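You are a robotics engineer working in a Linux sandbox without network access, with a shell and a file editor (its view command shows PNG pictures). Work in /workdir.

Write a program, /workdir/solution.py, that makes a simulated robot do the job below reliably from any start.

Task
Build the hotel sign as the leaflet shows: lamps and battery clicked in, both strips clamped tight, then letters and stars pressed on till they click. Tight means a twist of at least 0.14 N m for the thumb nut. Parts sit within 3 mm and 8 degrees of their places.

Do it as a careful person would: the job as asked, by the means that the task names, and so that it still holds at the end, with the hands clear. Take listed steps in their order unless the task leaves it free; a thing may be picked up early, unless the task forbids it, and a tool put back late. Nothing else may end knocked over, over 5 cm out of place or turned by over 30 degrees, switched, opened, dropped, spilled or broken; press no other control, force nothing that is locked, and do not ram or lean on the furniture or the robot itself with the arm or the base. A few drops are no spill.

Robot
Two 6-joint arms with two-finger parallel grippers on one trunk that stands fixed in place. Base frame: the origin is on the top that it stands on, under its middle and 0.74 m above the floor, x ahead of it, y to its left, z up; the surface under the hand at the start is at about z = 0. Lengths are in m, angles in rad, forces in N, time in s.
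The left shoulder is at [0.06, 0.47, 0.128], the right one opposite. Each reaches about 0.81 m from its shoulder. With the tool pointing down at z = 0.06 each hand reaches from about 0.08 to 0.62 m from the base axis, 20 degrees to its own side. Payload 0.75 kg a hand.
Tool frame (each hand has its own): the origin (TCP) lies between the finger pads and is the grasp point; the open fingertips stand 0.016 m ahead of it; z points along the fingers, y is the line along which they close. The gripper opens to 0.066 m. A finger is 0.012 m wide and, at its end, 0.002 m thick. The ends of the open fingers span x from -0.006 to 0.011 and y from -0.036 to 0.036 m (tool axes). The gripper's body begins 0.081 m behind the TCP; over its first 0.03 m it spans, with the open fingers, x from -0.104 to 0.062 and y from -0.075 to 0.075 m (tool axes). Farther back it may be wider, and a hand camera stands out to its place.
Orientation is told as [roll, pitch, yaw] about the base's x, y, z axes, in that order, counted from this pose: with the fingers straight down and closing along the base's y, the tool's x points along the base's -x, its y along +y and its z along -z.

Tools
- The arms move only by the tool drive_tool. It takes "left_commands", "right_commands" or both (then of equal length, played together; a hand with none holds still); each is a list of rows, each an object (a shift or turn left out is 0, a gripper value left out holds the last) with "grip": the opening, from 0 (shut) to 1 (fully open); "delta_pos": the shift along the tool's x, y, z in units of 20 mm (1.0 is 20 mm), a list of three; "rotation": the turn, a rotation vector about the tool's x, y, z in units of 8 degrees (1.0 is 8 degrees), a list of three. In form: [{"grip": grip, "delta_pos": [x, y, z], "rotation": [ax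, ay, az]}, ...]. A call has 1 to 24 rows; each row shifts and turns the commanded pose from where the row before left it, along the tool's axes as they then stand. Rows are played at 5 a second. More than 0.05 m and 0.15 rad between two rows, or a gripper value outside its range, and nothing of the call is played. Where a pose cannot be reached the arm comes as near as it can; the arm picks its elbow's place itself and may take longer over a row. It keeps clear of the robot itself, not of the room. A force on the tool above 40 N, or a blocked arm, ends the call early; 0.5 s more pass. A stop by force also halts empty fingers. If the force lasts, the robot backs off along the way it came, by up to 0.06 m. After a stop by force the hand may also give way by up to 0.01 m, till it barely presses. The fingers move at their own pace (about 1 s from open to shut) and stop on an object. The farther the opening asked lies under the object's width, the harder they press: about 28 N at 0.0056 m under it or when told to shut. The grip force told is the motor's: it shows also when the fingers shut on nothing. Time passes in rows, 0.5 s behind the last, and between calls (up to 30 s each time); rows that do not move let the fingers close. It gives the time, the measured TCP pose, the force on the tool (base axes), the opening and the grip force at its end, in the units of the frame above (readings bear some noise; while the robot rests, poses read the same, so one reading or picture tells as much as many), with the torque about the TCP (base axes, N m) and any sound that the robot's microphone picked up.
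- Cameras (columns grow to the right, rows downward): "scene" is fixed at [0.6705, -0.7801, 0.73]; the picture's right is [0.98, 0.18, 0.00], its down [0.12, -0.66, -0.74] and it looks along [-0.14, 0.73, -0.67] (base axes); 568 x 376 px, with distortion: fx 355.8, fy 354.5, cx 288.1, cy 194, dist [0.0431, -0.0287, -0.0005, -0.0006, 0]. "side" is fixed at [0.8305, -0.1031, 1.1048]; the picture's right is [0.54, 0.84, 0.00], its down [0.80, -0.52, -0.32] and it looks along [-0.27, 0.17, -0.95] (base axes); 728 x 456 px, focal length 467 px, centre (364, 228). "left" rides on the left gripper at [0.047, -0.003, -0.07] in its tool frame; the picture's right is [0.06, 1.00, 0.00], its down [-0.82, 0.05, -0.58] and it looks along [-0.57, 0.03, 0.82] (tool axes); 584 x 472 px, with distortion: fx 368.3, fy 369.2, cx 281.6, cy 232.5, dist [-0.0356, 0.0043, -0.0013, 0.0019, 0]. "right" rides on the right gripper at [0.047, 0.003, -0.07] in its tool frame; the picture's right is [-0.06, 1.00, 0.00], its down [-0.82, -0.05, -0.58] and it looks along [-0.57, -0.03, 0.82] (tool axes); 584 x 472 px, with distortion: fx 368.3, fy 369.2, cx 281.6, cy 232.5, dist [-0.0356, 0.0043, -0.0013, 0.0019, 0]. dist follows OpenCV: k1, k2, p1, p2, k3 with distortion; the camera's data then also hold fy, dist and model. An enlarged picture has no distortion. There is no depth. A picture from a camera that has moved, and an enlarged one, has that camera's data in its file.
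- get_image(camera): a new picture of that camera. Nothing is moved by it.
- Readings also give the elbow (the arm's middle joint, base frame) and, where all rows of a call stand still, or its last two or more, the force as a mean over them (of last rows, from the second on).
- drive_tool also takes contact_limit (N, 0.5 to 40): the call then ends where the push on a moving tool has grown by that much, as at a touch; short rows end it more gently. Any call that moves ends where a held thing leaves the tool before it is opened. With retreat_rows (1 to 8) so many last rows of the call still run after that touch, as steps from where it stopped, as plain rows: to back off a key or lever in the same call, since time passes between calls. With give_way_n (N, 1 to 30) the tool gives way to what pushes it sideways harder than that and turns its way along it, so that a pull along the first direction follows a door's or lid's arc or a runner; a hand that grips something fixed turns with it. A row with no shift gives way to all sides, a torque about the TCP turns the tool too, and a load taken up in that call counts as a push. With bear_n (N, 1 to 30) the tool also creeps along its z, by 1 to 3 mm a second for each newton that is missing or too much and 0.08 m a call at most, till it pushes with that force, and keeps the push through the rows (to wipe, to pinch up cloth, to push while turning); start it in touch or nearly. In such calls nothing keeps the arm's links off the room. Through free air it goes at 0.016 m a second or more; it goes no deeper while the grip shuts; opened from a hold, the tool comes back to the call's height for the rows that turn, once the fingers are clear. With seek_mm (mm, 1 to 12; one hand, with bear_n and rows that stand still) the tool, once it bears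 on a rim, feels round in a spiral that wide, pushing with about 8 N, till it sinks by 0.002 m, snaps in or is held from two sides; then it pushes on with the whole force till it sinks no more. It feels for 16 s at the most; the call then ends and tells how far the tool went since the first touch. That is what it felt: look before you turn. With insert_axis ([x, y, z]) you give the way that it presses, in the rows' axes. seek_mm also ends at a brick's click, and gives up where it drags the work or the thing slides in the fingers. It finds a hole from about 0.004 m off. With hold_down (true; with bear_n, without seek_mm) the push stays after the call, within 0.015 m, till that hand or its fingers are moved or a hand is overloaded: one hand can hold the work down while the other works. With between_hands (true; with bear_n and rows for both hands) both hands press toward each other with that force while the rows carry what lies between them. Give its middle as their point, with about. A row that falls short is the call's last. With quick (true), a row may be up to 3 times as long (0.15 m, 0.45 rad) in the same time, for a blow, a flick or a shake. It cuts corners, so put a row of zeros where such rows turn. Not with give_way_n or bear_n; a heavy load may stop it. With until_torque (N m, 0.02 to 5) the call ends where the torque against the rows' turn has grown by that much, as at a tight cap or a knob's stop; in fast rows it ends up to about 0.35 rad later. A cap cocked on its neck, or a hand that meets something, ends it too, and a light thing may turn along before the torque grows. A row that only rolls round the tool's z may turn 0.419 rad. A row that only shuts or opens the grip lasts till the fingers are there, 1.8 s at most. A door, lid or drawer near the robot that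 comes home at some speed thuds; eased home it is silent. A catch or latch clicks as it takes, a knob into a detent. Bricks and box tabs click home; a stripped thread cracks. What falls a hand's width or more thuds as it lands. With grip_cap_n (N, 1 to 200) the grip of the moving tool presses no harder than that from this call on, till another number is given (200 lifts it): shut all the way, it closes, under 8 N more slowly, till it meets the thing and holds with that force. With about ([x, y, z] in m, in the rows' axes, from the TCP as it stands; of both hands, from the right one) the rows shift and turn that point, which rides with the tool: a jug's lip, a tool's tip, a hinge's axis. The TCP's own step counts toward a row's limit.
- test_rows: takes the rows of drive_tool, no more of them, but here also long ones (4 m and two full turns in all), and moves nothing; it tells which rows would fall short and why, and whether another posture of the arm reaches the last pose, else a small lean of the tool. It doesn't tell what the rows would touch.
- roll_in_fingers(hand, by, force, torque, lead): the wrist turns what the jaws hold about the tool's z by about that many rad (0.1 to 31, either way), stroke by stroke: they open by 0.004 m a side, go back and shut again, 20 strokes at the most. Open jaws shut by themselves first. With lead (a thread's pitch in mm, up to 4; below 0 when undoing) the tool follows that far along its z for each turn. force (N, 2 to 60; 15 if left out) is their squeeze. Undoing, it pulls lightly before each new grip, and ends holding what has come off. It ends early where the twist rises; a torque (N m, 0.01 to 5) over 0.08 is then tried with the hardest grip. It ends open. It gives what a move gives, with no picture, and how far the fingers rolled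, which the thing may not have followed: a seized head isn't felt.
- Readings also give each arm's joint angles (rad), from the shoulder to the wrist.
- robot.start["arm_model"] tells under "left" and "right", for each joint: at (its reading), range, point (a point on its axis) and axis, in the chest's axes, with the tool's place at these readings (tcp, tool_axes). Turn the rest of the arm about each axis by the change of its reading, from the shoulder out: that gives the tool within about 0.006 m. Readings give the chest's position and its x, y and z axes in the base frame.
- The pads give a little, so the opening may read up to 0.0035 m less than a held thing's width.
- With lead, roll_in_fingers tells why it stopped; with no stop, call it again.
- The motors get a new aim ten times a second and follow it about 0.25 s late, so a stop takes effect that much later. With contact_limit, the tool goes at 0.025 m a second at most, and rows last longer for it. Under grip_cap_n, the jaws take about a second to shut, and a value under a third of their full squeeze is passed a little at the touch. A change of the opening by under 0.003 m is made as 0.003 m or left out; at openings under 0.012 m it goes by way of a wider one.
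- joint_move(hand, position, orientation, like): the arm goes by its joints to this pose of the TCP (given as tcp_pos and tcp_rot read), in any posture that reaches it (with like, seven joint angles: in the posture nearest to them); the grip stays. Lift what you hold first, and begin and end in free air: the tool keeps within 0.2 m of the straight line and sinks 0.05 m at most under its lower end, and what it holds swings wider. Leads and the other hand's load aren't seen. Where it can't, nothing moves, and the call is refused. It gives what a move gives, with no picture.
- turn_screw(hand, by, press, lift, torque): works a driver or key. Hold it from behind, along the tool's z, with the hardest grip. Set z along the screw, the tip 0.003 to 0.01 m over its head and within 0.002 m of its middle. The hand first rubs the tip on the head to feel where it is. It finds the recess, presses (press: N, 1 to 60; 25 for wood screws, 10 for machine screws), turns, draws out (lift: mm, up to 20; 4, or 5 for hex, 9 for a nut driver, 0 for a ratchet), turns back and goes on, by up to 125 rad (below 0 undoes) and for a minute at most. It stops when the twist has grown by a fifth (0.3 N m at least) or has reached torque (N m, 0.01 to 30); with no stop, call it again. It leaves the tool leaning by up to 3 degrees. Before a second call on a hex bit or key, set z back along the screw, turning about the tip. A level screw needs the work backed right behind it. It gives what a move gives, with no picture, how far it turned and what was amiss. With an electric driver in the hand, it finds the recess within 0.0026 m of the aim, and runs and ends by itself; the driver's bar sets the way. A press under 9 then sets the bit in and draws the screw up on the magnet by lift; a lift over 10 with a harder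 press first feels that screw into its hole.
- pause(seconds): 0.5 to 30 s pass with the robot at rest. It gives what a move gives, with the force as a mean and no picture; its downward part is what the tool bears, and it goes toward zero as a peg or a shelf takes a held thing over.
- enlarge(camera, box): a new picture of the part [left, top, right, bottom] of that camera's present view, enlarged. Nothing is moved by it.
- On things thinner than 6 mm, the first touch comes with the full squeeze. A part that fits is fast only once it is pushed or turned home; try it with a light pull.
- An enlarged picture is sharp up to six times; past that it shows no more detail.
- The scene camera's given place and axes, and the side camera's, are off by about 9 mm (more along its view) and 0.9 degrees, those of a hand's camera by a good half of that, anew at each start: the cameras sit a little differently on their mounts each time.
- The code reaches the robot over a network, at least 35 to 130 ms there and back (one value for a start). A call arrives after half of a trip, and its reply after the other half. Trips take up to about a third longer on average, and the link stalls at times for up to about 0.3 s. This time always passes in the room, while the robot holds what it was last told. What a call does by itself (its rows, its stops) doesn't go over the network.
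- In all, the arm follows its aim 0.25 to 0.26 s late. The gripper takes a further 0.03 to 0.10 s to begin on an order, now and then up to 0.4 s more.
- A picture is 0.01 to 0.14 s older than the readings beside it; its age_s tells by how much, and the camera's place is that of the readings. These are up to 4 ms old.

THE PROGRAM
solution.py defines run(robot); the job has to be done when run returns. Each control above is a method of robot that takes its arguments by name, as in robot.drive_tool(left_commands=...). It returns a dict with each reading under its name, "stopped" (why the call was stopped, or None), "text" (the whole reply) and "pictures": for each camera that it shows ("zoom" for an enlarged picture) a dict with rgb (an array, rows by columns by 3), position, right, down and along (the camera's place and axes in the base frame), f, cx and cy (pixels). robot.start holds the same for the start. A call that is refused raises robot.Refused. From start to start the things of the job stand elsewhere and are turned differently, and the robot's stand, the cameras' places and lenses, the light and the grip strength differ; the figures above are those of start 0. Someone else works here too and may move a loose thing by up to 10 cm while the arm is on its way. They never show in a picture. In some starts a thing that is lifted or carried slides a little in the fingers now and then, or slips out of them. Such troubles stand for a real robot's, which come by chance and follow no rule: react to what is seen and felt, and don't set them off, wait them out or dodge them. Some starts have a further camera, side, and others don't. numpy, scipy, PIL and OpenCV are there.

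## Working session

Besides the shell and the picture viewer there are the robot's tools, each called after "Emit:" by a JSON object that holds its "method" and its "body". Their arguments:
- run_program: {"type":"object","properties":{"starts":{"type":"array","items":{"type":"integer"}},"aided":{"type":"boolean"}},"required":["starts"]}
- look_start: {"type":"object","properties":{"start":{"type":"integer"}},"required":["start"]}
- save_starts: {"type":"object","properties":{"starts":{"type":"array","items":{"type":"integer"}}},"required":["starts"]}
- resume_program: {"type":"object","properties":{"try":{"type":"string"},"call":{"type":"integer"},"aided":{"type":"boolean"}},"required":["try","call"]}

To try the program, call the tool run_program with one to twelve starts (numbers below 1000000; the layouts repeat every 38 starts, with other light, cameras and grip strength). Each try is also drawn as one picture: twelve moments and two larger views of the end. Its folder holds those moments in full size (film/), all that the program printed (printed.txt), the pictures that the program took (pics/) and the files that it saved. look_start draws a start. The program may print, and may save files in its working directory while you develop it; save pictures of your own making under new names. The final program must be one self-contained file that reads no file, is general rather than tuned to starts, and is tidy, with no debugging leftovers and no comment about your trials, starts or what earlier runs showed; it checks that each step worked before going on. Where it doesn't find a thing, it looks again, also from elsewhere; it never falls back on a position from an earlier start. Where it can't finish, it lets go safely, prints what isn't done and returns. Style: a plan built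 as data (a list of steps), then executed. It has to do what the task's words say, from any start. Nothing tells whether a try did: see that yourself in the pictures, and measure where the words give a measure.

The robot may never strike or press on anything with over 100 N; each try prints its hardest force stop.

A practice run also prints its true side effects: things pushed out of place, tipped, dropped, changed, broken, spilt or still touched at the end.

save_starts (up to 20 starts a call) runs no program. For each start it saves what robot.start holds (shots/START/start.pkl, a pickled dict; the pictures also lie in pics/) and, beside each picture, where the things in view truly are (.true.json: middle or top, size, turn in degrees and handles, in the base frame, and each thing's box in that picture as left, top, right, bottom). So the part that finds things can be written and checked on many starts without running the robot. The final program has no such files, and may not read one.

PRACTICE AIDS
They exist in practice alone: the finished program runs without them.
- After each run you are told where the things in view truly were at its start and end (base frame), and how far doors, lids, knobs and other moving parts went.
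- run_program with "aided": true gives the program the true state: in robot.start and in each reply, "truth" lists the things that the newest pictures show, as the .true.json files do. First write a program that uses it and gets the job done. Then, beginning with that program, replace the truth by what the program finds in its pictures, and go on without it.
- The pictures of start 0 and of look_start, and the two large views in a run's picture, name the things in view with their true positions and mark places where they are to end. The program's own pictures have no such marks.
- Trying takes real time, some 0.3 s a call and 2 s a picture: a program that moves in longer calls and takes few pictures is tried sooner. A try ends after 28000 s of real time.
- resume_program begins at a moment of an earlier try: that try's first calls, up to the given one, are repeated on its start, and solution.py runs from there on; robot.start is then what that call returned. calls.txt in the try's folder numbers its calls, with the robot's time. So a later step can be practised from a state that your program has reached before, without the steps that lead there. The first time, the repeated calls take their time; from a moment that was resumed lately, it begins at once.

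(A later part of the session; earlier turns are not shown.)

Emit:
{"method": "run_program", "body": {"starts": [51,52,59,63,66,67,70,72]}}

```text
start 51: the program ran to its end; ended at 1402 s after 1072 calls; force stops 0; side effects: none; picture: runs/031_start51/film.png
truly, at the start (base frame, m): light box case middle [0.528, 0.001, 0.024], turned -5.0 degrees; letter strip middle [0.53, -0.343, 0.022], turned 180.0 degrees; star strip middle [0.53, -0.425, 0.022], turned 180.0 degrees; clamp bar middle [0.46, -0.279, 0.02], turned 90.0 degrees; clamp bar middle [0.46, -0.227, 0.02], turned 90.0 degrees; lamp module middle [0.478, 0.176, 0.013], turned -73.0 degrees; lamp module middle [0.397, 0.317, 0.013], turned -34.0 degrees; lamp module middle [0.425, 0.405, 0.013], turned -39.0 degrees; lamp module middle [0.504, 0.406, 0.013], turned -70.0 degrees; battery pack middle [0.593, -0.232, 0.014], turned -27.0 degrees; thumb nut middle [0.545, -0.293, 0.013], turned 13.0 degrees; thumb nut middle [0.65, -0.228, 0.013], turned 90.0 degrees; h-shaped letter middle [0.567, 0.295, 0.013], turned 90.0 degrees; o-shaped letter middle [0.62, 0.236, 0.013], turned -177.0 degrees; t-shaped letter middle [0.671, 0.412, 0.013], turned 89.0 degrees; e-shaped letter middle [0.631, 0.173, 0.013], turned 70.0 degrees
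truly, at the end (base frame, m): light box case middle [0.478, 0.01, 0.024], turned -96.0 degrees; letter strip middle [0.444, 0.013, 0.028], turned -96.0 degrees; star strip middle [0.512, 0.007, 0.028], turned -96.0 degrees; clamp bar middle [0.464, -0.12, 0.031], turned 84.0 degrees; clamp bar middle [0.491, 0.14, 0.031], turned 84.0 degrees; lamp module middle [0.515, 0.036, 0.013], turned -96.0 degrees; lamp module middle [0.435, -0.062, 0.013], turned 84.0 degrees; lamp module middle [0.443, 0.014, 0.013], turned -96.0 degrees; lamp module middle [0.451, 0.089, 0.013], turned 84.0 degrees; battery pack middle [0.506, -0.055, 0.014], turned -96.0 degrees; thumb nut middle [0.491, 0.14, 0.042], turned -129.0 degrees; thumb nut middle [0.465, -0.12, 0.042], turned -25.0 degrees; h-shaped letter middle [0.453, 0.105, 0.034], turned -96.0 degrees; o-shaped letter middle [0.448, 0.059, 0.034], turned 84.0 degrees; t-shaped letter middle [0.444, 0.013, 0.034], turned -96.0 degrees; e-shaped letter middle [0.439, -0.033, 0.034], turned -96.0 degrees
lay on a clamp bar: the arm was stopped on its way
lay on a clamp bar: no way is seen to bring the bar to its place
press on the E: the E has slipped
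DONE

start 52: the program ran to its end; ended at 1225 s after 977 calls; force stops 0; side effects: none; picture: runs/031_start52/film.png
truly, at the start (base frame, m): light box case middle [0.476, -0.113, 0.024], turned -174.0 degrees; letter strip middle [0.5, -0.391, 0.022], turned -179.0 degrees; star strip middle [0.502, -0.473, 0.022], turned -179.0 degrees; clamp bar middle [0.43, -0.328, 0.02], turned 91.0 degrees; clamp bar middle [0.429, -0.276, 0.02], turned 91.0 degrees; lamp module middle [0.44, 0.194, 0.013], turned 20.0 degrees; lamp module middle [0.297, 0.349, 0.007], turned 112.0 degrees; lamp module middle [0.42, 0.348, 0.013], turned 121.0 degrees; lamp module middle [0.359, 0.249, 0.013], turned 139.0 degrees; battery pack middle [0.539, -0.276, 0.014], turned -40.0 degrees; thumb nut middle [0.55, -0.332, 0.013], turned 26.0 degrees; thumb nut middle [0.619, -0.274, 0.013], turned 91.0 degrees; h-shaped letter middle [0.613, 0.267, 0.013], turned -75.0 degrees; o-shaped letter middle [0.476, 0.362, 0.013], turned -176.0 degrees; t-shaped letter middle [0.601, 0.338, 0.013], turned 118.0 degrees; e-shaped letter middle [0.412, 0.142, 0.013], turned 105.0 degrees
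truly, at the end (base frame, m): light box case middle [0.395, -0.035, 0.024], turned -81.0 degrees; letter strip middle [0.361, -0.041, 0.028], turned -81.0 degrees; star strip middle [0.429, -0.029, 0.028], turned -81.0 degrees; clamp bar middle [0.415, -0.164, 0.031], turned -82.0 degrees; clamp bar middle [0.375, 0.094, 0.031], turned -81.0 degrees; lamp module middle [0.425, 0.0, 0.013], turned 99.0 degrees; lamp module middle [0.349, 0.035, 0.013], turned -81.0 degrees; lamp module middle [0.361, -0.04, 0.013], turned 99.0 degrees; lamp module middle [0.372, -0.116, 0.013], turned -81.0 degrees; battery pack middle [0.439, -0.091, 0.014], turned 99.0 degrees; thumb nut middle [0.375, 0.094, 0.042], turned 123.0 degrees; thumb nut middle [0.415, -0.164, 0.042], turned 67.0 degrees; h-shaped letter middle [0.346, 0.05, 0.034], turned 99.0 degrees; o-shaped letter middle [0.354, 0.005, 0.034], turned -81.0 degrees; t-shaped letter middle [0.361, -0.041, 0.034], turned -81.0 degrees; e-shaped letter middle [0.368, -0.086, 0.034], turned -81.0 degrees
lay on the letter strip: the arm was stopped on its way
DONE

start 59: the program ran to its end; ended at 1626 s after 1225 calls; force stops 0; side effects: none; picture: runs/031_start59/film.png
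truly, at the start (base frame, m): light box case middle [0.472, -0.131, 0.024], turned 67.0 degrees; letter strip middle [0.543, -0.442, 0.022], turned -179.0 degrees; star strip middle [0.545, -0.524, 0.022], turned -179.0 degrees; clamp bar middle [0.472, -0.379, 0.02], turned 91.0 degrees; clamp bar middle [0.471, -0.328, 0.02], turned 91.0 degrees; lamp module middle [0.547, 0.06, 0.011], turned 139.0 degrees; lamp module middle [0.509, 0.191, 0.013], turned 167.0 degrees; lamp module middle [0.446, 0.27, 0.013], turned -51.0 degrees; lamp module middle [0.385, 0.329, 0.011], turned -102.0 degrees; battery pack middle [0.596, -0.353, 0.014], turned 91.0 degrees; thumb nut middle [0.662, -0.376, 0.013], turned 91.0 degrees; thumb nut middle [0.661, -0.324, 0.013], turned 91.0 degrees; h-shaped letter middle [0.567, 0.195, 0.013], turned 90.0 degrees; o-shaped letter middle [0.427, 0.181, 0.013], turned -166.0 degrees; t-shaped letter middle [0.663, 0.249, 0.013], turned 102.0 degrees; e-shaped letter middle [0.408, 0.091, 0.013], turned -127.0 degrees
truly, at the end (base frame, m): light box case middle [0.406, -0.083, 0.024], turned 97.0 degrees; letter strip middle [0.44, -0.078, 0.028], turned 97.0 degrees; star strip middle [0.371, -0.087, 0.028], turned 97.0 degrees; clamp bar middle [0.39, 0.047, 0.031], turned -83.0 degrees; clamp bar middle [0.422, -0.212, 0.031], turned 97.0 degrees; lamp module middle [0.431, -0.003, 0.013], turned -83.0 degrees; lamp module middle [0.441, -0.079, 0.013], turned 97.0 degrees; lamp module middle [0.45, -0.154, 0.013], turned -83.0 degrees; lamp module middle [0.375, -0.117, 0.013], turned -82.0 degrees; battery pack middle [0.364, -0.026, 0.014], turned 97.0 degrees; thumb nut middle [0.422, -0.213, 0.042], turned -171.0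 degrees; thumb nut middle [0.39, 0.047, 0.042], turned 131.0 degrees; h-shaped letter middle [0.452, -0.169, 0.034], turned -83.0 degrees; o-shaped letter middle [0.446, -0.124, 0.034], turned 97.0 degrees; t-shaped letter middle [0.44, -0.078, 0.034], turned 97.0 degrees; e-shaped letter middle [0.435, -0.032, 0.034], turned 97.0 degrees
click in a lamp: the lamp doesn't lie as it seemed to
lay on the letter strip: the letter strip has slipped
DONE

start 63: the program ran to its end; ended at 1238 s after 947 calls; force stops 0; side effects: none; picture: runs/031_start63/film.png
truly, at the start (base frame, m): light box case middle [0.453, -0.04, 0.024], turned 24.0 degrees; letter strip middle [0.48, -0.393, 0.022], turned 180.0 degrees; star strip middle [0.48, -0.475, 0.022], turned 180.0 degrees; clamp bar middle [0.41, -0.329, 0.02], turned 90.0 degrees; clamp bar middle [0.41, -0.277, 0.02], turned 90.0 degrees; lamp module middle [0.358, 0.13, 0.013], turned 151.0 degrees; lamp module middle [0.319, 0.332, 0.01], turned 76.0 degrees; lamp module middle [0.371, 0.302, 0.013], turned -175.0 degrees; lamp module middle [0.304, 0.241, 0.007], turned 4.0 degrees; battery pack middle [0.535, -0.305, 0.014], turned 90.0 degrees; thumb nut middle [0.629, -0.324, 0.013], turned -104.0 degrees; thumb nut middle [0.6, -0.278, 0.013], turned 90.0 degrees; h-shaped letter middle [0.517, 0.245, 0.013], turned 90.0 degrees; o-shaped letter middle [0.64, 0.377, 0.011], turned -73.0 degrees; t-shaped letter middle [0.566, 0.318, 0.013], turned -113.0 degrees; e-shaped letter middle [0.574, 0.128, 0.013], turned 68.0 degrees
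truly, at the end (base frame, m): light box case middle [0.376, -0.03, 0.024], turned 97.0 degrees; letter strip middle [0.412, -0.025, 0.028], turned 97.0 degrees; star strip middle [0.342, -0.034, 0.028], turned 97.0 degrees; clamp bar middle [0.362, 0.1, 0.031], turned 97.0 degrees; clamp bar middle [0.391, -0.16, 0.031], turned 97.0 degrees; lamp module middle [0.345, -0.064, 0.013], turned 97.0 degrees; lamp module middle [0.402, 0.05, 0.013], turned -83.0 degrees; lamp module middle [0.42, -0.101, 0.013], turned -83.0 degrees; lamp module middle [0.411, -0.026, 0.013], turned 97.0 degrees; battery pack middle [0.334, 0.028, 0.014], turned 97.0 degrees; thumb nut middle [0.361, 0.1, 0.042], turned -87.0 degrees; thumb nut middle [0.392, -0.16, 0.042], turned 142.0 degrees; h-shaped letter middle [0.422, -0.117, 0.034], turned 97.0 degrees; o-shaped letter middle [0.417, -0.071, 0.034], turned -84.0 degrees; t-shaped letter middle [0.412, -0.025, 0.034], turned 97.0 degrees; e-shaped letter middle [0.406, 0.02, 0.034], turned 97.0 degrees
lay on the star strip: the star strip has slipped
press on the star: the star isn't where it was
DONE

start 66: the program ran to its end; ended at 1389 s after 1083 calls; force stops 0; side effects: none; picture: runs/031_start66/film.png
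truly, at the start (base frame, m): light box case middle [0.525, -0.114, 0.024], turned 150.0 degrees; letter strip middle [0.53, -0.443, 0.022], turned 180.0 degrees; star strip middle [0.53, -0.525, 0.022], turned 180.0 degrees; clamp bar middle [0.46, -0.379, 0.02], turned 90.0 degrees; clamp bar middle [0.498, -0.332, 0.02], turned 82.0 degrees; lamp module middle [0.4, 0.134, 0.013], turned -112.0 degrees; lamp module middle [0.39, 0.213, 0.013], turned 0.0 degrees; lamp module middle [0.434, 0.269, 0.013], turned -110.0 degrees; lamp module middle [0.492, 0.275, 0.013], turned 90.0 degrees; battery pack middle [0.585, -0.355, 0.014], turned 90.0 degrees; thumb nut middle [0.65, -0.38, 0.013], turned 90.0 degrees; thumb nut middle [0.65, -0.328, 0.013], turned 90.0 degrees; h-shaped letter middle [0.567, 0.195, 0.013], turned 90.0 degrees; o-shaped letter middle [0.626, 0.076, 0.013], turned -91.0 degrees; t-shaped letter middle [0.627, 0.261, 0.013], turned -167.0 degrees; e-shaped letter middle [0.556, 0.097, 0.013], turned -136.0 degrees
truly, at the end (base frame, m): light box case middle [0.448, -0.012, 0.024], turned 176.0 degrees; letter strip middle [0.45, 0.023, 0.028], turned 176.0 degrees; star strip middle [0.445, -0.046, 0.028], turned 176.0 degrees; clamp bar middle [0.578, -0.021, 0.031], turned -4.0 degrees; clamp bar middle [0.317, -0.003, 0.031], turned 176.0 degrees; lamp module middle [0.526, 0.018, 0.013], turned 175.0 degrees; lamp module middle [0.475, -0.049, 0.013], turned 176.0 degrees; lamp module middle [0.375, 0.029, 0.013], turned 176.0 degrees; lamp module middle [0.45, 0.023, 0.013], turned -4.0 degrees; battery pack middle [0.383, -0.042, 0.014], turned 176.0 degrees; thumb nut middle [0.578, -0.021, 0.042], turned -158.0 degrees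; thumb nut middle [0.317, -0.002, 0.042], turned 175.0 degrees; h-shaped letter middle [0.542, 0.017, 0.034], turned 176.0 degrees; o-shaped letter middle [0.496, 0.02, 0.034], turned 176.0 degrees; t-shaped letter middle [0.45, 0.023, 0.034], turned 176.0 degrees; e-shaped letter middle [0.405, 0.027, 0.034], turned 175.0 degrees
press on the L: the L has slid in the fingers
DONE

start 67: the program ran to its end; ended at 445 s after 422 calls; force stops 0; side effects: none; picture: runs/031_start67/film.png
truly, at the start (base frame, m): light box case middle [0.557, -0.033, 0.024], turned -52.0 degrees; letter strip middle [0.53, -0.343, 0.022], turned 180.0 degrees; star strip middle [0.53, -0.425, 0.022], turned 180.0 degrees; clamp bar middle [0.46, -0.279, 0.02], turned 90.0 degrees; clamp bar middle [0.46, -0.227, 0.02], turned 90.0 degrees; lamp module middle [0.661, 0.263, 0.013], turned -153.0 degrees; lamp module middle [0.392, 0.309, 0.013], turned -97.0 degrees; lamp module middle [0.456, 0.355, 0.013], turned 165.0 degrees; lamp module middle [0.382, 0.423, 0.012], turned -127.0 degrees; battery pack middle [0.564, -0.235, 0.014], turned 14.0 degrees; thumb nut middle [0.65, -0.28, 0.013], turned 90.0 degrees; thumb nut middle [0.65, -0.228, 0.013], turned 90.0 degrees; h-shaped letter middle [0.567, 0.295, 0.013], turned 90.0 degrees; o-shaped letter middle [0.642, 0.215, 0.013], turned 90.0 degrees; t-shaped letter middle [0.629, 0.349, 0.013], turned 161.0 degrees; e-shaped letter middle [0.481, 0.233, 0.013], turned 104.0 degrees
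truly, at the end (base frame, m): light box case middle [0.42, -0.01, 0.024], turned -102.0 degrees; letter strip middle [0.386, -0.002, 0.028], turned -102.0 degrees; star strip middle [0.454, -0.018, 0.028], turned -102.0 degrees; clamp bar middle [0.376, -0.014, 0.031], turned 82.0 degrees; clamp bar middle [0.46, -0.227, 0.02], turned 90.0 degrees; lamp module middle [0.46, 0.012, 0.013], turned -102.0 degrees; lamp module middle [0.386, -0.002, 0.013], turned -102.0 degrees; lamp module middle [0.37, -0.077, 0.013], turned 78.0 degrees; lamp module middle [0.402, 0.072, 0.013], turned -103.0 degrees; battery pack middle [0.441, -0.078, 0.014], turned -102.0 degrees; thumb nut middle [0.65, -0.28, 0.013], turned 90.0 degrees; thumb nut middle [0.65, -0.228, 0.013], turned 90.0 degrees; h-shaped letter middle [0.567, 0.295, 0.013], turned 90.0 degrees; o-shaped letter middle [0.642, 0.215, 0.013], turned 90.0 degrees; t-shaped letter middle [0.629, 0.349, 0.013], turned 161.0 degrees; e-shaped letter middle [0.481, 0.233, 0.013], turned 104.0 degrees
click in a lamp: the lamp isn't where it was
lay on a clamp bar: the arm was stopped on its way
lay on a clamp bar: the fingers met something on their way down
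lay on a clamp bar: no way is seen to bring the bar to its place
lay on a clamp bar: no way is seen to bring the bar to its place
lay on a clamp bar: no way is seen to bring the bar to its place
lay on a clamp bar: no way is seen to bring the bar to its place
lay on a clamp bar: no way is seen to bring the bar to its place
lay on a clamp bar: no way is seen to bring the bar to its place
FAILED at 10 lay on a clamp bar

start 70: the program ran to its end; ended at 929 s after 1041 calls; force stops 2, the hardest at 51 N; side effects: none; picture: runs/031_start70/film.png
truly, at the start (base frame, m): light box case middle [0.466, -0.037, 0.024], turned 30.0 degrees; letter strip middle [0.48, -0.393, 0.022], turned 180.0 degrees; star strip middle [0.48, -0.475, 0.022], turned 180.0 degrees; clamp bar middle [0.425, -0.331, 0.02], turned -105.0 degrees; clamp bar middle [0.41, -0.277, 0.02], turned 90.0 degrees; lamp module middle [0.353, 0.153, 0.013], turned 105.0 degrees; lamp module middle [0.371, 0.27, 0.013], turned 178.0 degrees; lamp module middle [0.309, 0.318, 0.01], turned 28.0 degrees; lamp module middle [0.387, 0.308, 0.013], turned 13.0 degrees; battery pack middle [0.513, -0.308, 0.014], turned 91.0 degrees; thumb nut middle [0.576, -0.324, 0.013], turned -17.0 degrees; thumb nut middle [0.6, -0.278, 0.013], turned 90.0 degrees; h-shaped letter middle [0.517, 0.245, 0.013], turned 90.0 degrees; o-shaped letter middle [0.612, 0.133, 0.013], turned 100.0 degrees; t-shaped letter middle [0.605, 0.283, 0.013], turned -29.0 degrees; e-shaped letter middle [0.339, 0.218, 0.013], turned -155.0 degrees
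truly, at the end (base frame, m): light box case middle [0.371, -0.114, 0.024], turned 92.0 degrees; letter strip middle [0.405, -0.112, 0.028], turned 92.0 degrees; star strip middle [0.337, -0.115, 0.028], turned 92.0 degrees; clamp bar middle [0.308, 0.414, 0.004], turned 179.0 degrees; clamp bar middle [0.376, -0.244, 0.031], turned 92.0 degrees; lamp module middle [0.403, -0.036, 0.013], turned 93.0 degrees; lamp module middle [0.406, -0.112, 0.013], turned -88.0 degrees; lamp module middle [0.337, -0.145, 0.013], turned 92.0 degrees; lamp module middle [0.409, -0.188, 0.013], turned 92.0 degrees; battery pack middle [0.333, -0.053, 0.014], turned -88.0 degrees; thumb nut middle [0.576, -0.324, 0.013], turned -17.0 degrees; thumb nut middle [0.6, -0.278, 0.013], turned 90.0 degrees; h-shaped letter middle [0.517, 0.245, 0.013], turned 90.0 degrees; o-shaped letter middle [0.612, 0.133, 0.013], turned 100.0 degrees; t-shaped letter middle [0.605, 0.283, 0.013], turned -29.0 degrees; e-shaped letter middle [0.339, 0.218, 0.013], turned -155.0 degrees
lay on a clamp bar: the case can't be made out
lay on a clamp bar: the bar doesn't go on
lay on a clamp bar: the bar doesn't go on
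lay on a clamp bar: the bar doesn't go on
lay on a clamp bar: the fingers met something on their way down
lay on a clamp bar: the fingers met something on their way down
lay on a clamp bar: the fingers met something on their way down
lay on a clamp bar: the bar can't be made out in the fingers
FAILED at 11 lay on a clamp bar

start 72: the program ran to its end; ended at 1421 s after 1104 calls; force stops 1, the hardest at 40 N; side effects: none; picture: runs/031_start72/film.png
truly, at the start (base frame, m): light box case middle [0.521, -0.12, 0.024], turned -151.0 degrees; letter strip middle [0.53, -0.443, 0.022], turned 180.0 degrees; star strip middle [0.53, -0.525, 0.022], turned 180.0 degrees; clamp bar middle [0.46, -0.379, 0.02], turned 90.0 degrees; clamp bar middle [0.46, -0.327, 0.02], turned 90.0 degrees; lamp module middle [0.427, 0.09, 0.013], turned 69.0 degrees; lamp module middle [0.372, 0.313, 0.011], turned -165.0 degrees; lamp module middle [0.487, 0.325, 0.011], turned 98.0 degrees; lamp module middle [0.349, 0.2, 0.007], turned 35.0 degrees; battery pack middle [0.598, -0.335, 0.014], turned 79.0 degrees; thumb nut middle [0.664, -0.382, 0.013], turned -52.0 degrees; thumb nut middle [0.662, -0.338, 0.013], turned 102.0 degrees; h-shaped letter middle [0.567, 0.195, 0.013], turned 90.0 degrees; o-shaped letter middle [0.652, 0.123, 0.013], turned -99.0 degrees; t-shaped letter middle [0.661, 0.262, 0.013], turned -124.0 degrees; e-shaped letter middle [0.581, 0.086, 0.013], turned 105.0 degrees
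truly, at the end (base frame, m): light box case middle [0.404, -0.089, 0.024], turned -85.0 degrees; letter strip middle [0.37, -0.092, 0.028], turned -85.0 degrees; star strip middle [0.439, -0.086, 0.028], turned -85.0 degrees; clamp bar middle [0.415, -0.219, 0.031], turned -85.0 degrees; clamp bar middle [0.393, 0.042, 0.031], turned 95.0 degrees; lamp module middle [0.436, -0.056, 0.013], turned 95.0 degrees; lamp module middle [0.375, -0.167, 0.013], turned 94.0 degrees; lamp module middle [0.362, -0.016, 0.013], turned 95.0 degrees; lamp module middle [0.369, -0.092, 0.013], turned 95.0 degrees; battery pack middle [0.443, -0.148, 0.014], turned -85.0 degrees; thumb nut middle [0.393, 0.042, 0.042], turned 45.0 degrees; thumb nut middle [0.415, -0.219, 0.042], turned -134.0 degrees; h-shaped letter middle [0.362, 0.0, 0.034], turned 95.0 degrees; o-shaped letter middle [0.366, -0.046, 0.034], turned -85.0 degrees; t-shaped letter middle [0.37, -0.092, 0.034], turned -86.0 degrees; e-shaped letter middle [0.373, -0.138, 0.034], turned -85.0 degrees
press on the T: the T has slid in the fingers
DONE
```

```bash
cd /workdir; awk '/^STEP 10/{p=1} p' runs/031_start67/log.txt | cut -c1-260 | head -110
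```

```text
STEP 10 lay on a clamp bar call 329 t 356.2 cpu 64 MB 238
  route bar [ 461 -278   16   90    1] ('right', 'lean', -8, 'open', 35, 'tip', [0, 0, -2], 'elbow 1.55')
     r jump #330 t 358.8 tip [ 455.6 -277.3   84.6] dq [-337 -525  815 -189 -211 1060] lag [  0 -40   4  -6  -2  14] F [ 9.1  6.7 -0.4] Mz 0.01 w 65.0 0.0  
  thing 0.98 [ 462.5 -275.4   15.    90.     0.2] change [ 3.  -1.9 -0.6 -0.2  0.5  0.2] v122
     r glide #332 t 360.0 tip [ 461.  -276.5   44.7] dq [   2   61   53  -19 -124   24] lag [ 4  7 -5 -6 -8  8] F [1.5 0.5 4.4] Mz -0.01 w 65.0 0.0  
  thing 0.97 [ 462.3 -275.5   15.4   90.     0.1] change [-0.   0.2  0.4  0.1  0.  -0.1] v123
     r grip #334 t 361.3 tip [ 461.4 -276.6   43.1] dq [ 0  2  3 -2 -7  0] lag [ 4  5 -8 -4 -1  8] F [2.1 1.  3.5] Mz 0.01 w 35.1 0.2  
     r glide #335 t 362.3 tip [ 460.7 -276.1   14.1] dq [  0  47  35   0 -79   4] lag [  4   6 -10  -8   2  13] F [1.6 0.2 3.3] Mz -0.01 w 35.1 0.1  
     r inch #336 t 363.3 tip [ 462.2 -275.5   14.3] dq [ 2  0  0 -7 -7 12] lag [ -2 -22 -10   0  -4  -3] F [ 2.2  1.4 -1.2] Mz 0.03 w 35.1 0.0  
     r grip #337 t 364.3 tip [ 462.4 -275.4   14.3] dq [ 0  0  0  0 -1  0] lag [ -2 -22 -10   0  -3  -3] F [ 3.1  1.2 -0.4] Mz -0.02 w 19.0 33.0  
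     r glide #338 t 365.7 tip [ 457.4 -275.3   74.9] dq [  7 -98 -73   6 178  -4] lag [  0 -49  -4   5  -5 -10] F [-0.3 -0.6 -6.6] Mz 0.01 w 19.0 32.5  
  load 0.87 K [ 3.2 -0.2 15.3] v124
  onward 4.6 ([380, -17, 28, 78, 0], 'REST', 'lean', -8, 'elbow 0.83') tip [ 0.2  0.7 -0.3] firm [0.]
     r jump #340 t 367.6 tip [372.9 -17.3 108.7] dq [ 523  410 -793  -46  443  695] lag [  3  -5 -16  -5   2   5] F [ -9.8 -14.3  -4.3] Mz 0.04 w 19.0 32.5  
     r glide #342 t 369.2 tip [381.3 -16.3  35.4] dq [ -14   70  119    2 -175   10] lag [-2 -6  0  1  1  3] F [1.4 2.6 2.3] Mz 0.05 w 19.0 32.9  
     r glide #343 t 370.4 tip [381.  -16.6  26.3] dq [  0   7  18   0 -24   2] lag [-1 -5  6  4 -9  5] F [ 3.7  6.3 12.6] Mz 0.03 w 19.0 33.4  
     r grip #344 t 371.4 tip [381.8 -12.3  27.3] dq [  2  -2   1   2 -19   5] lag [-3 -3  5  2 10  0] F [ 6.8 12.  11.5] Mz -0.07 w 34.1 0.1  
     r glide #345 t 372.6 tip [379.6 -17.3  71.8] dq [ -3 -48 -63   7 118 -19] lag [  9 -38 -37  -2  14   3] F [ 0.1 -1.  -5.2] Mz -0.01 w 34.8 0.2  
  route bar [382 -13  27  78   0] ('left', 'lean', -15, 'open', 35, 'tip', [0, -1, 3], 'elbow 0.82')
     r jump #346 t 374.7 tip [ 372.7 -449.5  220.3] dq [ -924  -857   751   117   172 -1450] lag [ -5 -31   5   6   0  -7] F [8.8 1.1 2.8] Mz -0.03 w 34.8 0.2  
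     l jump #347 t 376.6 tip [367.8  -6.2 110.3] dq [ -997   808  -778   192  -193 -1115] lag [ -3  -2 -19   5  -4  -3] F [-6.  11.  -0.7] Mz 0.01 w 57.2 0.3  
     l grip #348 t 377.6 tip [368.6  -8.8 111.5] dq [-2  2 -6  3 -6 -2] lag [ -1  -4 -13   2   2  -1] F [-5.6  9.7 -1.7] Mz -0.04 w 66.0 0.0  
  thing 0.97 [379.8 -17.9  26.6  78.5   0.1] change [-5.7  1.5 -0.4 -0.1 -0.   0.5] v125
     l glide #350 t 378.7 tip [380.6 -15.9  55.8] dq [ 13  98   7   2 -87 -14] lag [ -1   1 -15   8  -6  -8] F [-2.6  5.7  1.5] Mz 0.06 w 66.0 0.0  
  thing 0.94 [380.8 -18.2  24.8  78.4   0.7] change [-0.1 -1.  -1.8 -0.6 -0.  -0.1] v126
     l grip #352 t 380.0 tip [381.6 -16.1  56.1] dq [ 0  0  0  4 -3 -3] lag [ -1   1 -15   4  -3  -5] F [-3.2  4.7  1.6] Mz 0.04 w 35.1 0.1  
     l glide #353 t 381.0 tip [382.2 -16.7  28.7] dq [ -2  24  49  12 -72 -14] lag [ -5  -1  13   7 -22 -14] F [ 1.7 -1.3  9.6] Mz -0.05 w 34.6 0.2  
     l inch #354 t 382.0 tip [382.5 -16.9  28.5] dq [  0  -3   7   2  -9 -11] lag [  0 -19   5  -7 -16   2] F [ 2.7 -2.2  5.9] Mz 0.03 w 35.1 0.0  
     l inch #355 t 383.0 tip [382.9 -16.8  28.4] dq [ 2  0  0 -4 -1  2] lag [ -2 -22   5  -7 -11   0] F [ 2.7 -3.1  3.8] Mz -0.02 w 35.1 0.0  
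     l inch #356 t 384.0 tip [382.6 -17.1  29.3] dq [ 1 -2  0 -5  0  3] lag [ -1 -20   5  -7 -12   0] F [ 3.3 -5.4  5.3] Mz 0.07 w 35.1 0.3  
     l grip #357 t 385.2 tip [383.3 -15.6  28.5] dq [ 4  0  2 -5  1  2] lag [ -5 -20   3  -2 -13  -2] F [ 3.1 -3.8  5.1] Mz 0.06 w 19.0 32.9  
     l glide #358 t 386.4 tip [377.1 -13.6  68.1] dq [ -7 -43 -56  -9 107  18] lag [ -1 -46 -27   0  14   4] F [ 0.1 -0.3 -5. ] Mz -0.02 w 20.0 0.0  
  load 0.73 K [ 8.2 -0.4 38.9] v127
  onward 2.7 ([300, 243, 0, 0, 0], 'REST', 'lean', -13, 'elbow 2.02') tip [ 0.9  1.2 23.7] firm [inf]
     l jump #360 t 387.4 tip [376.8 -13.9  68.7] dq [ 0  0 -2 -2  2  0] lag [ 447 -874 1168 -424 -266 1959] F [-0.5  0.2 -0.5] Mz -0.01 w 0.0 25.3 stopped (left hand): the held thing left the tool; the commanded pose is now the measured one 
!!! TROUBLE in put the arm was stopped on its way v128
     l grip #361 t 388.2 tip [376.8 -13.9  68.7] dq [0 0 0 0 0 0] lag [ 447 -874 1168 -424 -266 1959] F [-1.2  1.9 -0.8] Mz -0.02 w 0.0 25.3  
     l grip #362 t 389.2 tip [377.5 -13.5  68.8] dq [0 0 0 4 0 0] lag [ 447 -874 1168 -428 -266 1959] F [ 0.1  0.  -0.1] Mz 0.01 w 16.1 0.0  
     l jump #363 t 391.1 tip [373.5 449.7 219.4] dq [ 984 -880  772 -192  265 1118] lag [  4 -31   3  -6   6  11] F [ 8.5 -0.9  1.4] Mz 0.0 w 16.1 0.2  
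     r jump #364 t 392.8 tip [388.7 -85.2 141.7] dq [ 796  693 -702    3    3 -206] lag [  3  -2 -21   3   4  -6] F [-10.1 -10.7  -4. ] Mz -0.02 w 34.8 0.1  
     r grip #365 t 394.0 tip [388.7 -83.8 142.7] dq [ 2  1 -5  0  0 -4] lag [  1  -3 -16   3   4  -2] F [ -9.2 -10.8  -4.5] Mz -0.04 w 65.8 0.0  
   case 0.77 [ 419.    -6.6   -0.  -102.     0.2] err [ 0.7  0.4 -0.7 -0.6 -0.3 -4.4] v129
     r jump #367 t 395.4 tip [348.9 -84.7 148.8] dq [ 73  -8   0 -29 115  65] lag [  4 -45  -8  -4  10   6] F [ 4.2  4.7 -1.9] Mz 0.03 w 65.8 0.0  
  find {'bar': 1} bar [376 -11  27  82   2]
  shots v130
     r jump #369 t 398.0 tip [354.  -61.2 143. ] dq [  19   76 -113    0    9   21] lag [  3   0 -21  -2   5   3] F [ -8.5 -12.7  -5. ] Mz 0.01 w 65.8 0.0  
  confirm bar True 0.72 [374.1 -12.3  27.2  82.4   0.8] v131
  route bar [374 -12  27  82   1] None
     r jump #371 t 399.1 tip [354.8 -60.8 143.1] dq [ 0  2 -4 -2  0  2] lag [  4 -12  -1   0  -1   3] F [-0.7 -0.8  1.1] Mz 0.02 w 65.8 0.1  
  confirm bar True 0.72 [375.3 -12.5  27.5  82.4   0.7] v132
  onward 6.5 ([432, 55, 27, 138, 0], 'REST', 'lean', -28, 'elbow 0.81') tip [ 0.  -1.6  3.4] firm [0.4]
  onward 4.7 ([446, 122, 27, 78, 0], 'SEAT', 'lean', -28, 'elbow 1.47') tip [ 0.  -1.6  3.4] firm [0.4]
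  route bar [375 -13  28  82   1] ('left', 'lean', -28, 'open', 35, 'tip', [0, -2, 3], 'elbow 1.01')
     r jump #373 t 401.2 tip [ 371.5 -449.8  220.2] dq [-890 -764  826   24 -127  111] lag [ -4 -31   4   6  -4   5] F [8.9 0.5 4.3] Mz -0.01 w 65.8 0.2  
     l jump #374 t 403.2 tip [341.9  -5.  111.7] dq [-1117   677  -503   445  -375 -1398] lag [ -4  -5 -12  11  -8 -10] F [-4.2  9.8 -1.6] Mz 0.09 w 16.1 0.1  
     l grip #375 t 404.6 tip [341.8  -6.1 111.6] dq [-3  2 -1  7 -2 -8] lag [ -1  -7 -11   4  -6  -2] F [-4.3 10.  -1. ] Mz 0.1 w 65.8 0.1  
  thing 0.96 [374.9 -12.3  26.   82.5   0.1] change [ 0.2  0.5 -1.6 -0.1  0.8  0.1] v133
     l glide #377 t 405.9 tip [374.6 -10.8  53.6] dq [  57  113    1   10 -131    3] lag [  3   0 -22   2   0   1] F [-4.5  7.2  1.3] Mz 0.11 w 65.8 0.0  
  thing 0.89 [375.  -12.9  25.6  82.5   0.6] change [-0.6 -0.3 -0.3 -0.6 -0.2  0.1] v134
     l grip #379 t 407.3 tip [375.8 -11.1  52.9] dq [ 2  2 -1  0 -4  2] lag [  1  -2 -21   2   4  -1] F [-5.2  9.8  0.1] Mz -0.05 w 34.6 0.0  
     l glide #380 t 408.3 tip [376.7 -10.9  32.1] dq [ -5  23  38  40 -55 -56] lag [ -2  16  -5  -1 -11  -5] F [-4.   5.5 13.6] Mz -0.13 w 33.3 0.1  
     l inch #381 t 409.3 tip [376.6 -11.4  32.1] dq [  0 -13  28  11 -34 -26] lag [  0  -8  -4   0 -17  -5] F [-2.5  1.7 11.5] Mz -0.05 w 33.3 0.0  
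     l inch #382 t 410.3 tip [376.4 -11.6  30.8] dq [  1 -10  26   8 -33 -16] lag [ -1 -11   0   6 -20 -17] F [-3.7  2.  12.7] Mz -0.04 w 33.0 0.1  
     l inch #383 t 411.3 tip [377.1 -14.3  31.3] dq [  0  -9  21  14 -38 -19] lag [  0 -12   2   3 -10 -15] F [ 1.4 -4.1  9.7] Mz 0.16 w 35.4 1.8  
!!! TROUBLE in pick the fingers met something on their way down v135
     l grip #384 t 412.3 tip [376.6 -18.5  32.3] dq [ -3   0   0   4 -16 -11] lag [  3 -12   2  -1   6  -4] F [ 3.  -7.9  6.5] Mz 0.06 w 51.0 0.0  
     l glide #385 t 413.5 tip [369.1 -14.1  70.2] dq [-10 -66 -19 -33  87  49] lag [ -2 -46 -11  -3   7   6] F [ 2.3 -4.  -4.3] Mz -0.09 w 51.2 0.0  
     l jump #386 t 415.6 tip [373.4 449.4 218.5] dq [1078 -716  410 -508  603 1486] lag [  4 -32   3  -4   4   5] F [ 8.2 -0.8  2.1] Mz 0.02 w 51.2 0.1  
     r jump #387 t 417.3 tip [387.9 -86.3 141.5] dq [ 796  691 -698    4    0 -195] lag [  3  -3 -21   2   0  -5] F [ -9.3 -10.8  -4.4] Mz 0.0 w 65.8 0.0  
   case 0.79 [ 420.1   -7.    -0.2 -102.1    0.3] err [ 0.7  0.4 -0.7 -0.7 -0.5 -4.4] v136
     r jump #389 t 418.7 tip [346.5 -82.7 149.1] dq [ 82  -7  -7 -26 116  68] lag [  3 -44  -9  -1  13   5] F [6.5 9.7 0.7] Mz 0.07 w 65.8 0.0  
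  shots v137
  route bar [375 -13  26  83   1] None
     r jump #391 t 420.0 tip [353.  -64.8 141.5] dq [ 11  66 -89  -2   4  10] lag [  3   3 -27   2   3   6] F [ -8.8 -12.8  -4.1] Mz -0.02 w 65.8 0.1  
  confirm bar True 0.69 [375.5 -11.4  27.6  82.3   0.9] v138
  route bar [376 -11  28  82   1] None
!!! TROUBLE in pick no way is seen to bring the bar to its place v139
     r jump #393 t 421.3 tip [371.1 -71.1 126. ] dq [ -49  -28   97   26 -124  208] lag [ -4 -46   1   6  -2   6] F [10.4 13.3  3. ] Mz 0.03 w 65.8 0.0  
   case 0.81 [ 420.1   -5.7    0.2 -102.     0.3] err [ 0.8  0.6 -0.8 -0.8 -0.6 -4.3] v140
     r jump #395 t 422.8 tip [328.9 -75.4 147.1] dq [ 64 -40   0   0 134  75] lag [  3 -46 -14   1   6   2] F [ 0.6  0.5 -4. ] Mz 0.01 w 65.8 0.0  
  shots v141
  DRAG [ 420   -6    0 -102    0] None
  route bar [376 -11  28  82   1] None
     r jump #397 t 425.1 tip [351.5 -60.  143.7] dq [ -10   80 -129  -19    9 -270] lag [ -2  -4 -15  -4  -1  -7] F [ -9.5 -11.9  -4.7] Mz 0.02 w 65.8 0.1  
  confirm bar True 0.69 [376.   -9.9  27.3  82.3   0.9] v142
  route bar [376 -10  27  82   1] None
!!! TROUBLE in pick no way is seen to bring the bar to its place v143
     r jump #399 t 426.3 tip [371.1 -69.6 126. ] dq [ -52  -35  117   19 -133  200] lag [ -5 -49   6   7  -7   2] F [10.6 13.6  2.5] Mz 0.04 w 65.8 0.1  
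   case 0.81 [ 420.5   -5.4    0.1 -102.1    0.2] err [ 0.8  0.6 -0.8 -0.8 -0.7 -4.3] v144
     r jump #401 t 427.8 tip [329.6 -73.9 147.2] dq [ 62 -41   4   2 126  68] lag [  4 -44 -17   0  10   4] F [-0.3 -1.2 -5.1] Mz 0.04 w 65.8 0.1  
  shots v145
  DRAG [ 420   -5    0 -102    0] None
  route bar [376 -10  27  82   1] None
     r jump #403 t 430.1 tip [352.4 -58.3 143.3] dq [ -10   83 -133  -19   11 -272] lag [ -1  -4 -15  -5   1  -3] F [ -9.4 -13.1  -6.1] Mz 0.01 w 65.8 0.1  
  confirm bar True 0.70 [376.4  -9.8  26.8  82.3   0.8] v146
  route bar [376 -10  27  82   1] None
!!! TROUBLE in pick no way is seen to bring the bar to its place v147
     r jump #405 t 431.4 tip [371.  -69.3 125.7] dq [ -52  -43  131   19 -138  204] lag [ -5 -47   1   6  -3   1] F [10.1 13.4  3.1] Mz 0.04 w 65.8 0.0  
   case 0.81 [ 420.5   -5.4   -0.  -102.1    0.2] err [ 0.8  0.6 -0.8 -0.8 -0.7 -4.3] v148
     r jump #407 t 432.9 tip [330.2 -72.8 147.3] dq [ 62 -32 -11   1 136  67] lag [  4 -45 -15   0   6   5] F [ 1.   0.5 -4.9] Mz 0.02 w 65.8 0.2  
  shots v149
  DRAG [ 420   -5    0 -102    0] None
  route bar [376 -10  27  82   1] None
     r jump #409 t 435.2 tip [351.5 -58.6 143.1] dq [  -8   75 -118  -22    5 -266] lag [ -4  -2 -17  -2  -1  -9] F [ -9.2 -12.3  -3.9] Mz -0.05 w 65.8 0.1  
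  confirm bar True 0.70 [376.9  -9.6  27.3  82.2   0.8] v150
  route bar [377 -10  27  82   1] None
!!! TROUBLE in pick no way is seen to bring the bar to its place v151
     r jump #411 t 436.5 tip [371.7 -69.2 126.6] dq [ -54  -42  125   19 -138  194] lag [ -5 -47   5   9  -5   6] F [10.6 13.3  2.6] Mz 0.03 w 65.8 0.0  
   case 0.80 [ 421.8   -5.5    0.2 -102.2    0.1] err [ 0.8  0.6 -0.8 -0.8 -0.7 -4.3] v152
     r jump #413 t 438.0 tip [329.5 -72.  147.1] dq [ 64 -33  -8   3 133  77] lag [  2 -44 -16   0   8   0] F [-0.4 -0.2 -4.5] Mz 0.0 w 65.8 0.0  
```

```bash
cd /workdir && for s in 51 52; do n=$(grep -n "arm was stopped" runs/031_start$s/log.txt | head -1 | cut -d: -f1); sed -n "$((n-6)),$((n+3))p" runs/031_start$s/log.txt | cut -c1-420; echo; done
```

```text
     r glide #355 t 408.8 tip [ 464.3 -276.7   13.8] dq [  0  50  25 -11 -70  16] lag [ -4  -1   8  -2 -14   5] F [1.2 0.4 4.2] Mz -0.02 w 35.0 0.0  
     r grip #356 t 409.8 tip [ 463.4 -277.1   12.1] dq [ 0  0  7 -1 -8  1] lag [-4 -1  1 -1 -6  4] F [0.9 1.3 5.6] Mz -0.04 w 18.9 33.4  
     r glide #357 t 411.2 tip [ 453.7 -277.7   76.8] dq [  10 -129  -51   26  179  -28] lag [  2 -41 -13   0   0  -3] F [ 0.6  0.1 -6. ] Mz 0.06 w 18.9 33.1  
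  load 0.88 K [ 2.7 -0.2 13.4] v119
  onward 5.7 ([402, -34, 31, 78, 0], 'REST', 'lean', -15, 'elbow 0.89') tip [ 0.2  0.7 -2.3] firm [0.]
     r jump #359 t 413.1 tip [ 446.7 -135.8   97.4] dq [ 278  257 -471  -54  292  377] lag [ 224  184 -375  -34  234  277] F [ 9.6  7.6 -0.3] Mz 0.0 w 0.0 25.0 stopped (right hand): the held thing left the tool; the commanded pose is now the measured one 
!!! TROUBLE in put the arm was stopped on its way v120
     r grip #360 t 413.9 tip [ 447.  -138.    97.1] dq [-4 -5  9  1 -5 -5] lag [ 228  189 -384  -35  239  282] F [8.  8.7 0.1] Mz -0.03 w 0.0 25.1  
     r grip #361 t 414.9 tip [ 446.6 -138.    98. ] dq [-1 -2  0  4  1 -2] lag [ 229  191 -384  -39  238  284] F [ 4.   4.3 -2.2] Mz 0.06 w 16.1 0.0  
     r jump #362 t 416.6 tip [ 372.9 -449.4  217.7] dq [ -709  -595   384   195   355 -1186] lag [ -7 -31  -2   9   7  -7] F [8.1 1.9 2.8] Mz 0.0 w 16.1 0.1  

     r glide #277 t 294.1 tip [ 497.5 -388.5   14.9] dq [  0  54  28  -3 -79  14] lag [-4 -1 -1  0  0 -4] F [0.9 1.  3.8] Mz -0.03 w 65.9 0.0  
     r grip #278 t 295.5 tip [ 497.1 -389.    12.7] dq [ 0  5  0 -2  0  0] lag [-4 -6 -1  2  0 -4] F [1.  0.4 5.7] Mz -0.03 w 49.1 32.9  
     r glide #279 t 297.1 tip [ 486.1 -390.2  113.1] dq [   3 -176 -105    5  273   -9] lag [  4 -34 -19   3   8  -1] F [ 0.1 -0.4 -5.3] Mz -0.01 w 49.1 33.1  
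  load 0.93 K [ 5.5 -0.  11.1] v095
  onward 0.1 ([368, -42, 22, -82, 0], 'SEAT', 'lean', 8, 'elbow 1.12') tip [ 0.9  0.  -4.5] firm [0.]
     r jump #282 t 305.1 tip [403.1 -95.2 105.7] dq [ 585  286 -410  119  153 4455] lag [  0 -23  -4   0   0   0] F [1.  0.2 0.7] Mz 0.03 w 0.0 24.2 stopped in row 7 (right hand): the held thing left the tool; the commanded pose is now the measured one 
!!! TROUBLE in enter the arm was stopped on its way v096
     r grip #283 t 306.0 tip [403.4 -94.9 105.7] dq [ 0  0  0  0 -2  0] lag [  0 -23  -4   0   2   0] F [0.6 1.  0.5] Mz 0.02 w 0.0 24.5  
     r grip #284 t 307.0 tip [403.  -95.2 105.1] dq [0 0 2 0 0 0] lag [  0 -23  -6   0   2   0] F [3.3 3.2 1.5] Mz -0.01 w 15.9 0.1  
     r jump #285 t 308.6 tip [351.9 -67.  135.4] dq [  138   122  -311   -49   370 -1119] lag [  1  -4 -16   1   6  -2] F [ -7.2 -10.5  -3. ] Mz -0.03 w 15.9 0.1  
```

```bash
cd /workdir && cat mont.py | head -20; cat src/d_models.py | sed -n 1,158p
```

```text
import sys, cv2, numpy as np
def mont(files, cols, out, scale=1.0, labels=None):
    ims=[cv2.imread(f) if isinstance(f,str) else f for f in files]
    h=max(i.shape[0] for i in ims); w=max(i.shape[1] for i in ims)
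    rows=(len(ims)+cols-1)//cols
    M=np.zeros((rows*h,cols*w,3),np.uint8)
    for k,i in enumerate(ims):
        y,x=(k//cols)*h,(k%cols)*w
        M[y:y+i.shape[0],x:x+i.shape[1]]=i
        lab=labels[k] if labels else (files[k][-28:] if isinstance(files[k],str) else str(k))
        cv2.putText(M,lab,(x+3,y+14),cv2.FONT_HERSHEY_SIMPLEX,0.45,(0,255,255),1)
    if scale!=1: M=cv2.resize(M,None,fx=scale,fy=scale,interpolation=cv2.INTER_AREA if scale<1 else cv2.INTER_CUBIC)
    cv2.imwrite(out,M)
if __name__=='__main__':
    mont(sys.argv[4:],int(sys.argv[2]),sys.argv[1],float(sys.argv[3]))

# ---------------------------------------------------------------- the kit (mm; z = 0 is a thing's underside)

FLOOR, RIM, STRIP, BAR = 6.2, 22, 5, 8
ROW, END = 35, 131
LAMP_PLACES = ((-76, -ROW), (0, -ROW), (76, -ROW), (-30, ROW))
BATTERY_PLACE = (62, ROW)
LETTER_X = dict(zip("HOTEL", (-92, -46, 0, 46, 92)))
STAR_X = (-60, 0, 60)
BORNE = {"letter strip": list(LETTER_X.items()), "star strip": [("star", x) for x in STAR_X]}
OUTLINES = {
    "H": [(-17, -20), (-7, -20), (-7, -4.5), (7, -4.5), (7, -20), (17, -20),
          (17, 20), (7, 20), (7, 4.5), (-7, 4.5), (-7, 20), (-17, 20)],
    "O": box(-17, 17, -20, 20, 6),
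    "T": [(-5, -20), (5, -20), (5, 10), (17, 10), (17, 20), (-17, 20), (-17, 10), (-5, 10)],
    "E": [(-17, -20), (17, -20), (17, -11), (-7, -11), (-7, -4.5), (12, -4.5),
          (12, 4.5), (-7, 4.5), (-7, 11), (17, 11), (17, 20), (-17, 20)],
    "L": [(-17, -20), (17, -20), (17, -10), (-7, -10), (-7, 20), (-17, 20)],
}
PINS = {
    "letter strip": [(x, y, 2.5) for x, y in ((-104, 0), (-80, 0), (-58, 0), (-34, 0), (0, 15), (0, -13),
                                              (34, 12), (34, -12), (80, 12), (101, -15))],
    "star strip": [(x, 0, 4) for x in STAR_X],
}
O_HOLE = box(-7, 7, -11, 11)[::-1]
LETTERING = (
    [(-25.7, -5), (-18, -5), (-18, -3), (-23.1, -3), (-23.1, 5), (-25.7, 5)],
    [(-17.2, -5), (-9, -5), (-9, -3), (-14.7, -3), (-14.7, -0.8), (-9.5, -0.8), (-9.5, 1), (-14.7, 1),
     (-14.7, 3), (-9.1, 3), (-9.1, 5), (-17.2, 5)],
    [(-8, -5), (-3, -5), (-0.3, -3.7), (1, -1.2), (1, 1.2), (-0.3, 3.7), (-3, 5), (-8, 5)],
    [(-5.5, 3), (-3.2, 2.9), (-1.7, 1.2), (-1.7, -1.2), (-3.2, -2.9), (-5.5, -3)],
    [(9, -5.2), (11.5, -4.3), (12.6, -1.8), (11.6, 0.9), (8, 1.8), (12, 2.8), (9.3, 5.1), (6.4, 3.8),
     (5.2, 0), (6.3, -4)],
    [(20, -5), (22.7, -5), (26.1, 5), (23.6, 5), (21.4, -2.6), (19.1, 5), (16.6, 5)],
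)


def case_shape():
    s = Shape(3).prism(box(-142, 142, -61, 61), 6, RIM, DARK, crease=0.2, foot=0.5, weight=0.4)
    for side in (-1, 1):
        channel = box(-121, 121, ROW * side - 22, ROW * side + 22)
        s.prism(channel[::-1], FLOOR, RIM, DARK, crease=0.3, foot=0).mark(channel, FLOOR, LIGHT)
        for y in (ROW * side - 6, ROW * side + 6):
            s.mark(box(-118, 118, y - 1.5, y + 1.5), FLOOR, ORANGE)
    for (x, y), half in [(p, 12) for p in LAMP_PLACES] + [(BATTERY_PLACE, 19)]:
        for k in (-half, half):
            s.prism(ring(x + k, y, 2.5, 10), FLOOR, FLOOR + 6, DARK, crease=0, step=1)
    for outline in LETTERING:
        s.mark(outline, RIM, LIGHT, step=1)
    for x in (-END, END):
        s.prism(ring(x, 0, 2.9, 10), RIM, 46.5, LIGHT, step=1.5)
        for y in (-ROW, ROW):
            s.prism(ring(x, y, 2.5, 10), RIM, 35, ANY, weight=0.5, step=1.5)
    return s


def letter_shape(letter):
    """The glossy sides mirror what a letter stands on, so its top edges count most."""
    s = Shape(1.2, bevel=0.24 * (letter != "O"))
    for outline in [OUTLINES[letter]] + [O_HOLE] * (letter == "O"):
        s.prism(outline, 0, 14, RED, crease=1, foot=0.45)
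    return s


def lamp_shape(colour):
    s = Shape(1.2).prism(box(-21, 21, -9, 9, 3), 0, 12.7, colour).sockets([(-12, 0, 2.4), (12, 0, 2.4)])
    for x in (-13, 0, 13):
        s.prism(ring(x, 0, 3.8, 16), 12.7, 13.3, YELLOW, crease=0)
    return s


def battery_shape():
    s = Shape(1.2).prism(box(-28, 28, -14, 14, 3), 0, 15, (-0.55, 0, 0.85))
    for row in s.rows:
        row[12:15] *= abs(row[0]) > 8.2 * MM
    for k in (-1, 1):
        s.edge((8.2 * k, -14, 15), (8.2 * k, 14, 15), UP, (-k, 0, 0), BLUE, printed=True)
    return s.sockets([(-19, 0, 2.4), (19, 0, 2.4)])


def bar_shape(colour, hole):
    s = Shape(1.5).prism(box(-10, 10, -58, 58), 0, BAR, colour)
    for y in (-ROW, 0, ROW):
        s.mark(ring(0, y, 3.5, 16), BAR, hole)
    return s


def printed(s, kind, x, z):
    """Add to a shape the print that shows where a letter or a star goes."""
    if kind == "star":
        return s.mark(ring(x, 0, 19.8, 10, 9.8), z, (0.8, 0.5, -0.3), step=1.2)
    for outline in (O_HOLE, box(-17, 17, -20, 20)) if kind == "O" else (OUTLINES[kind],):
        s.mark(np.array(outline) + (x, 0), z, PINK, step=1.5)
    return s


def strip_shape(kind, colour, hole):
    s = Shape(2).prism(box(-141, 141, -25, 25), 0, STRIP, colour)
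    for x in (-END, END):
        s.mark(ring(x, 0, 3.4, 16), STRIP, hole)
    for part, x in BORNE[kind]:
        printed(s, part, x, STRIP)
    return s


def board_shape(rails=()):
    s = Shape(5).prism(box(-150, 150, -125, 125), 0, 6, (0.8, 0.1, -0.9), crease=0, foot=0.3)
    for x, y in rails:
        s.solid(box(x - 5, x + 5, -120, y), 16)
    return s


def leaflet_shape():
    """The card in its own plane: its rim and its two large pictures of the sign."""
    s, middle, scale = Shape(3).solid(box(0, 1, 0, 1), 0), np.array([101.4, 46.4]), 0.568
    s.mark(box(-210, 210, 0, 297), 0, LIGHT, step=6).mark(box(33, 168.7, 40.4, 78.8), 0, DARK)
    s.mark([(-161, 62), (-47, 41.7), (-35.5, 62.5), (-153, 82.2)], 0, DARK)
    s.edge((-174.4, 38.4, 0), (-44.5, 13.4, 0), UP, (-0.19, -0.98, 0), DARK, printed=True)
    for letter, x in LETTER_X.items():
        s.mark(middle + scale * (np.array(OUTLINES[letter]) + (x, -ROW)), 0, (0, -0.7, -0.7), weight=0.3)
    for x in STAR_X:
        s.mark(middle + scale * ring(x, ROW, 20, 10, 10), 0, ORANGE, weight=0.3)
    return s


def finger_shape(opening):
    """The edges of the two fingers in the tool's frame; the opening is in mm."""
    s = Shape(1).solid(box(0, 1, 0, 1), -1000)
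    for k in (-1, 1):
        front, back, heel, ridge = ((x, k * (opening / 2 + y), z) for x, y, z in FINGER)
        s.edge(front, back, -UP, (0, -k, 0), DARK, printed=True, step=0.7)
        s.edge(back, heel, -UP, (0, -k, 0), DARK, printed=True)
        s.edge(front, ridge, -UP, (1, 0, 0), DARK, printed=True)
    return s.done()


RAILED = ("letter strip", "star strip", "bar")
ON_TRAY = RAILED + ("battery", "nut")
TRAY = board_shape(((-110, 120), (-25, 120), (100, 20))).done()
FINGER = ((9.2, 0, 15.5), (-1.1, 0, 15.5), (-15, 3.65, -25), (15.1, 14.1, -15))
TIP = np.array([4.0, 0, 15.5]) * MM
SHAPES = {
    "case": case_shape().done(),
    "leaflet": leaflet_shape().done(),
    "board": board_shape().done(),
    "lamp": lamp_shape(WHITE).done(),
    "battery": battery_shape().done(),
    "letter strip": strip_shape("letter strip", WHITE, DARK).done(),
    "star strip": strip_shape("star strip", BLUE, ANY).done(),
    "bar": bar_shape(WHITE, DARK).done(),
    "nut": Shape(1).prism(ring(0, 0, 10.9, 24), 0, 14, DARK).mark(ring(0, 0, 3.5, 16), 14, ANY).done(),
    "star": Shape(1.2, bevel=0.14).prism(ring(0, 0, 19, 10, 9.5), 0, 12, ANY, crease=1).done(),
    **{letter: letter_shape(letter).done() for letter in OUTLINES},
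}
PRINTS = {kind: printed(Shape(1).solid(box(0, 1, 0, 1), 0), kind, 0, 0).done() for kind in (*OUTLINES, "star")}

# Bars and lamps are bright while they lie, but may look dark under the gripper.
HANDLED = {**SHAPES, "bar": bar_shape(ANY, ANY).done(), "lamp": lamp_shape(ANY).done()}
```

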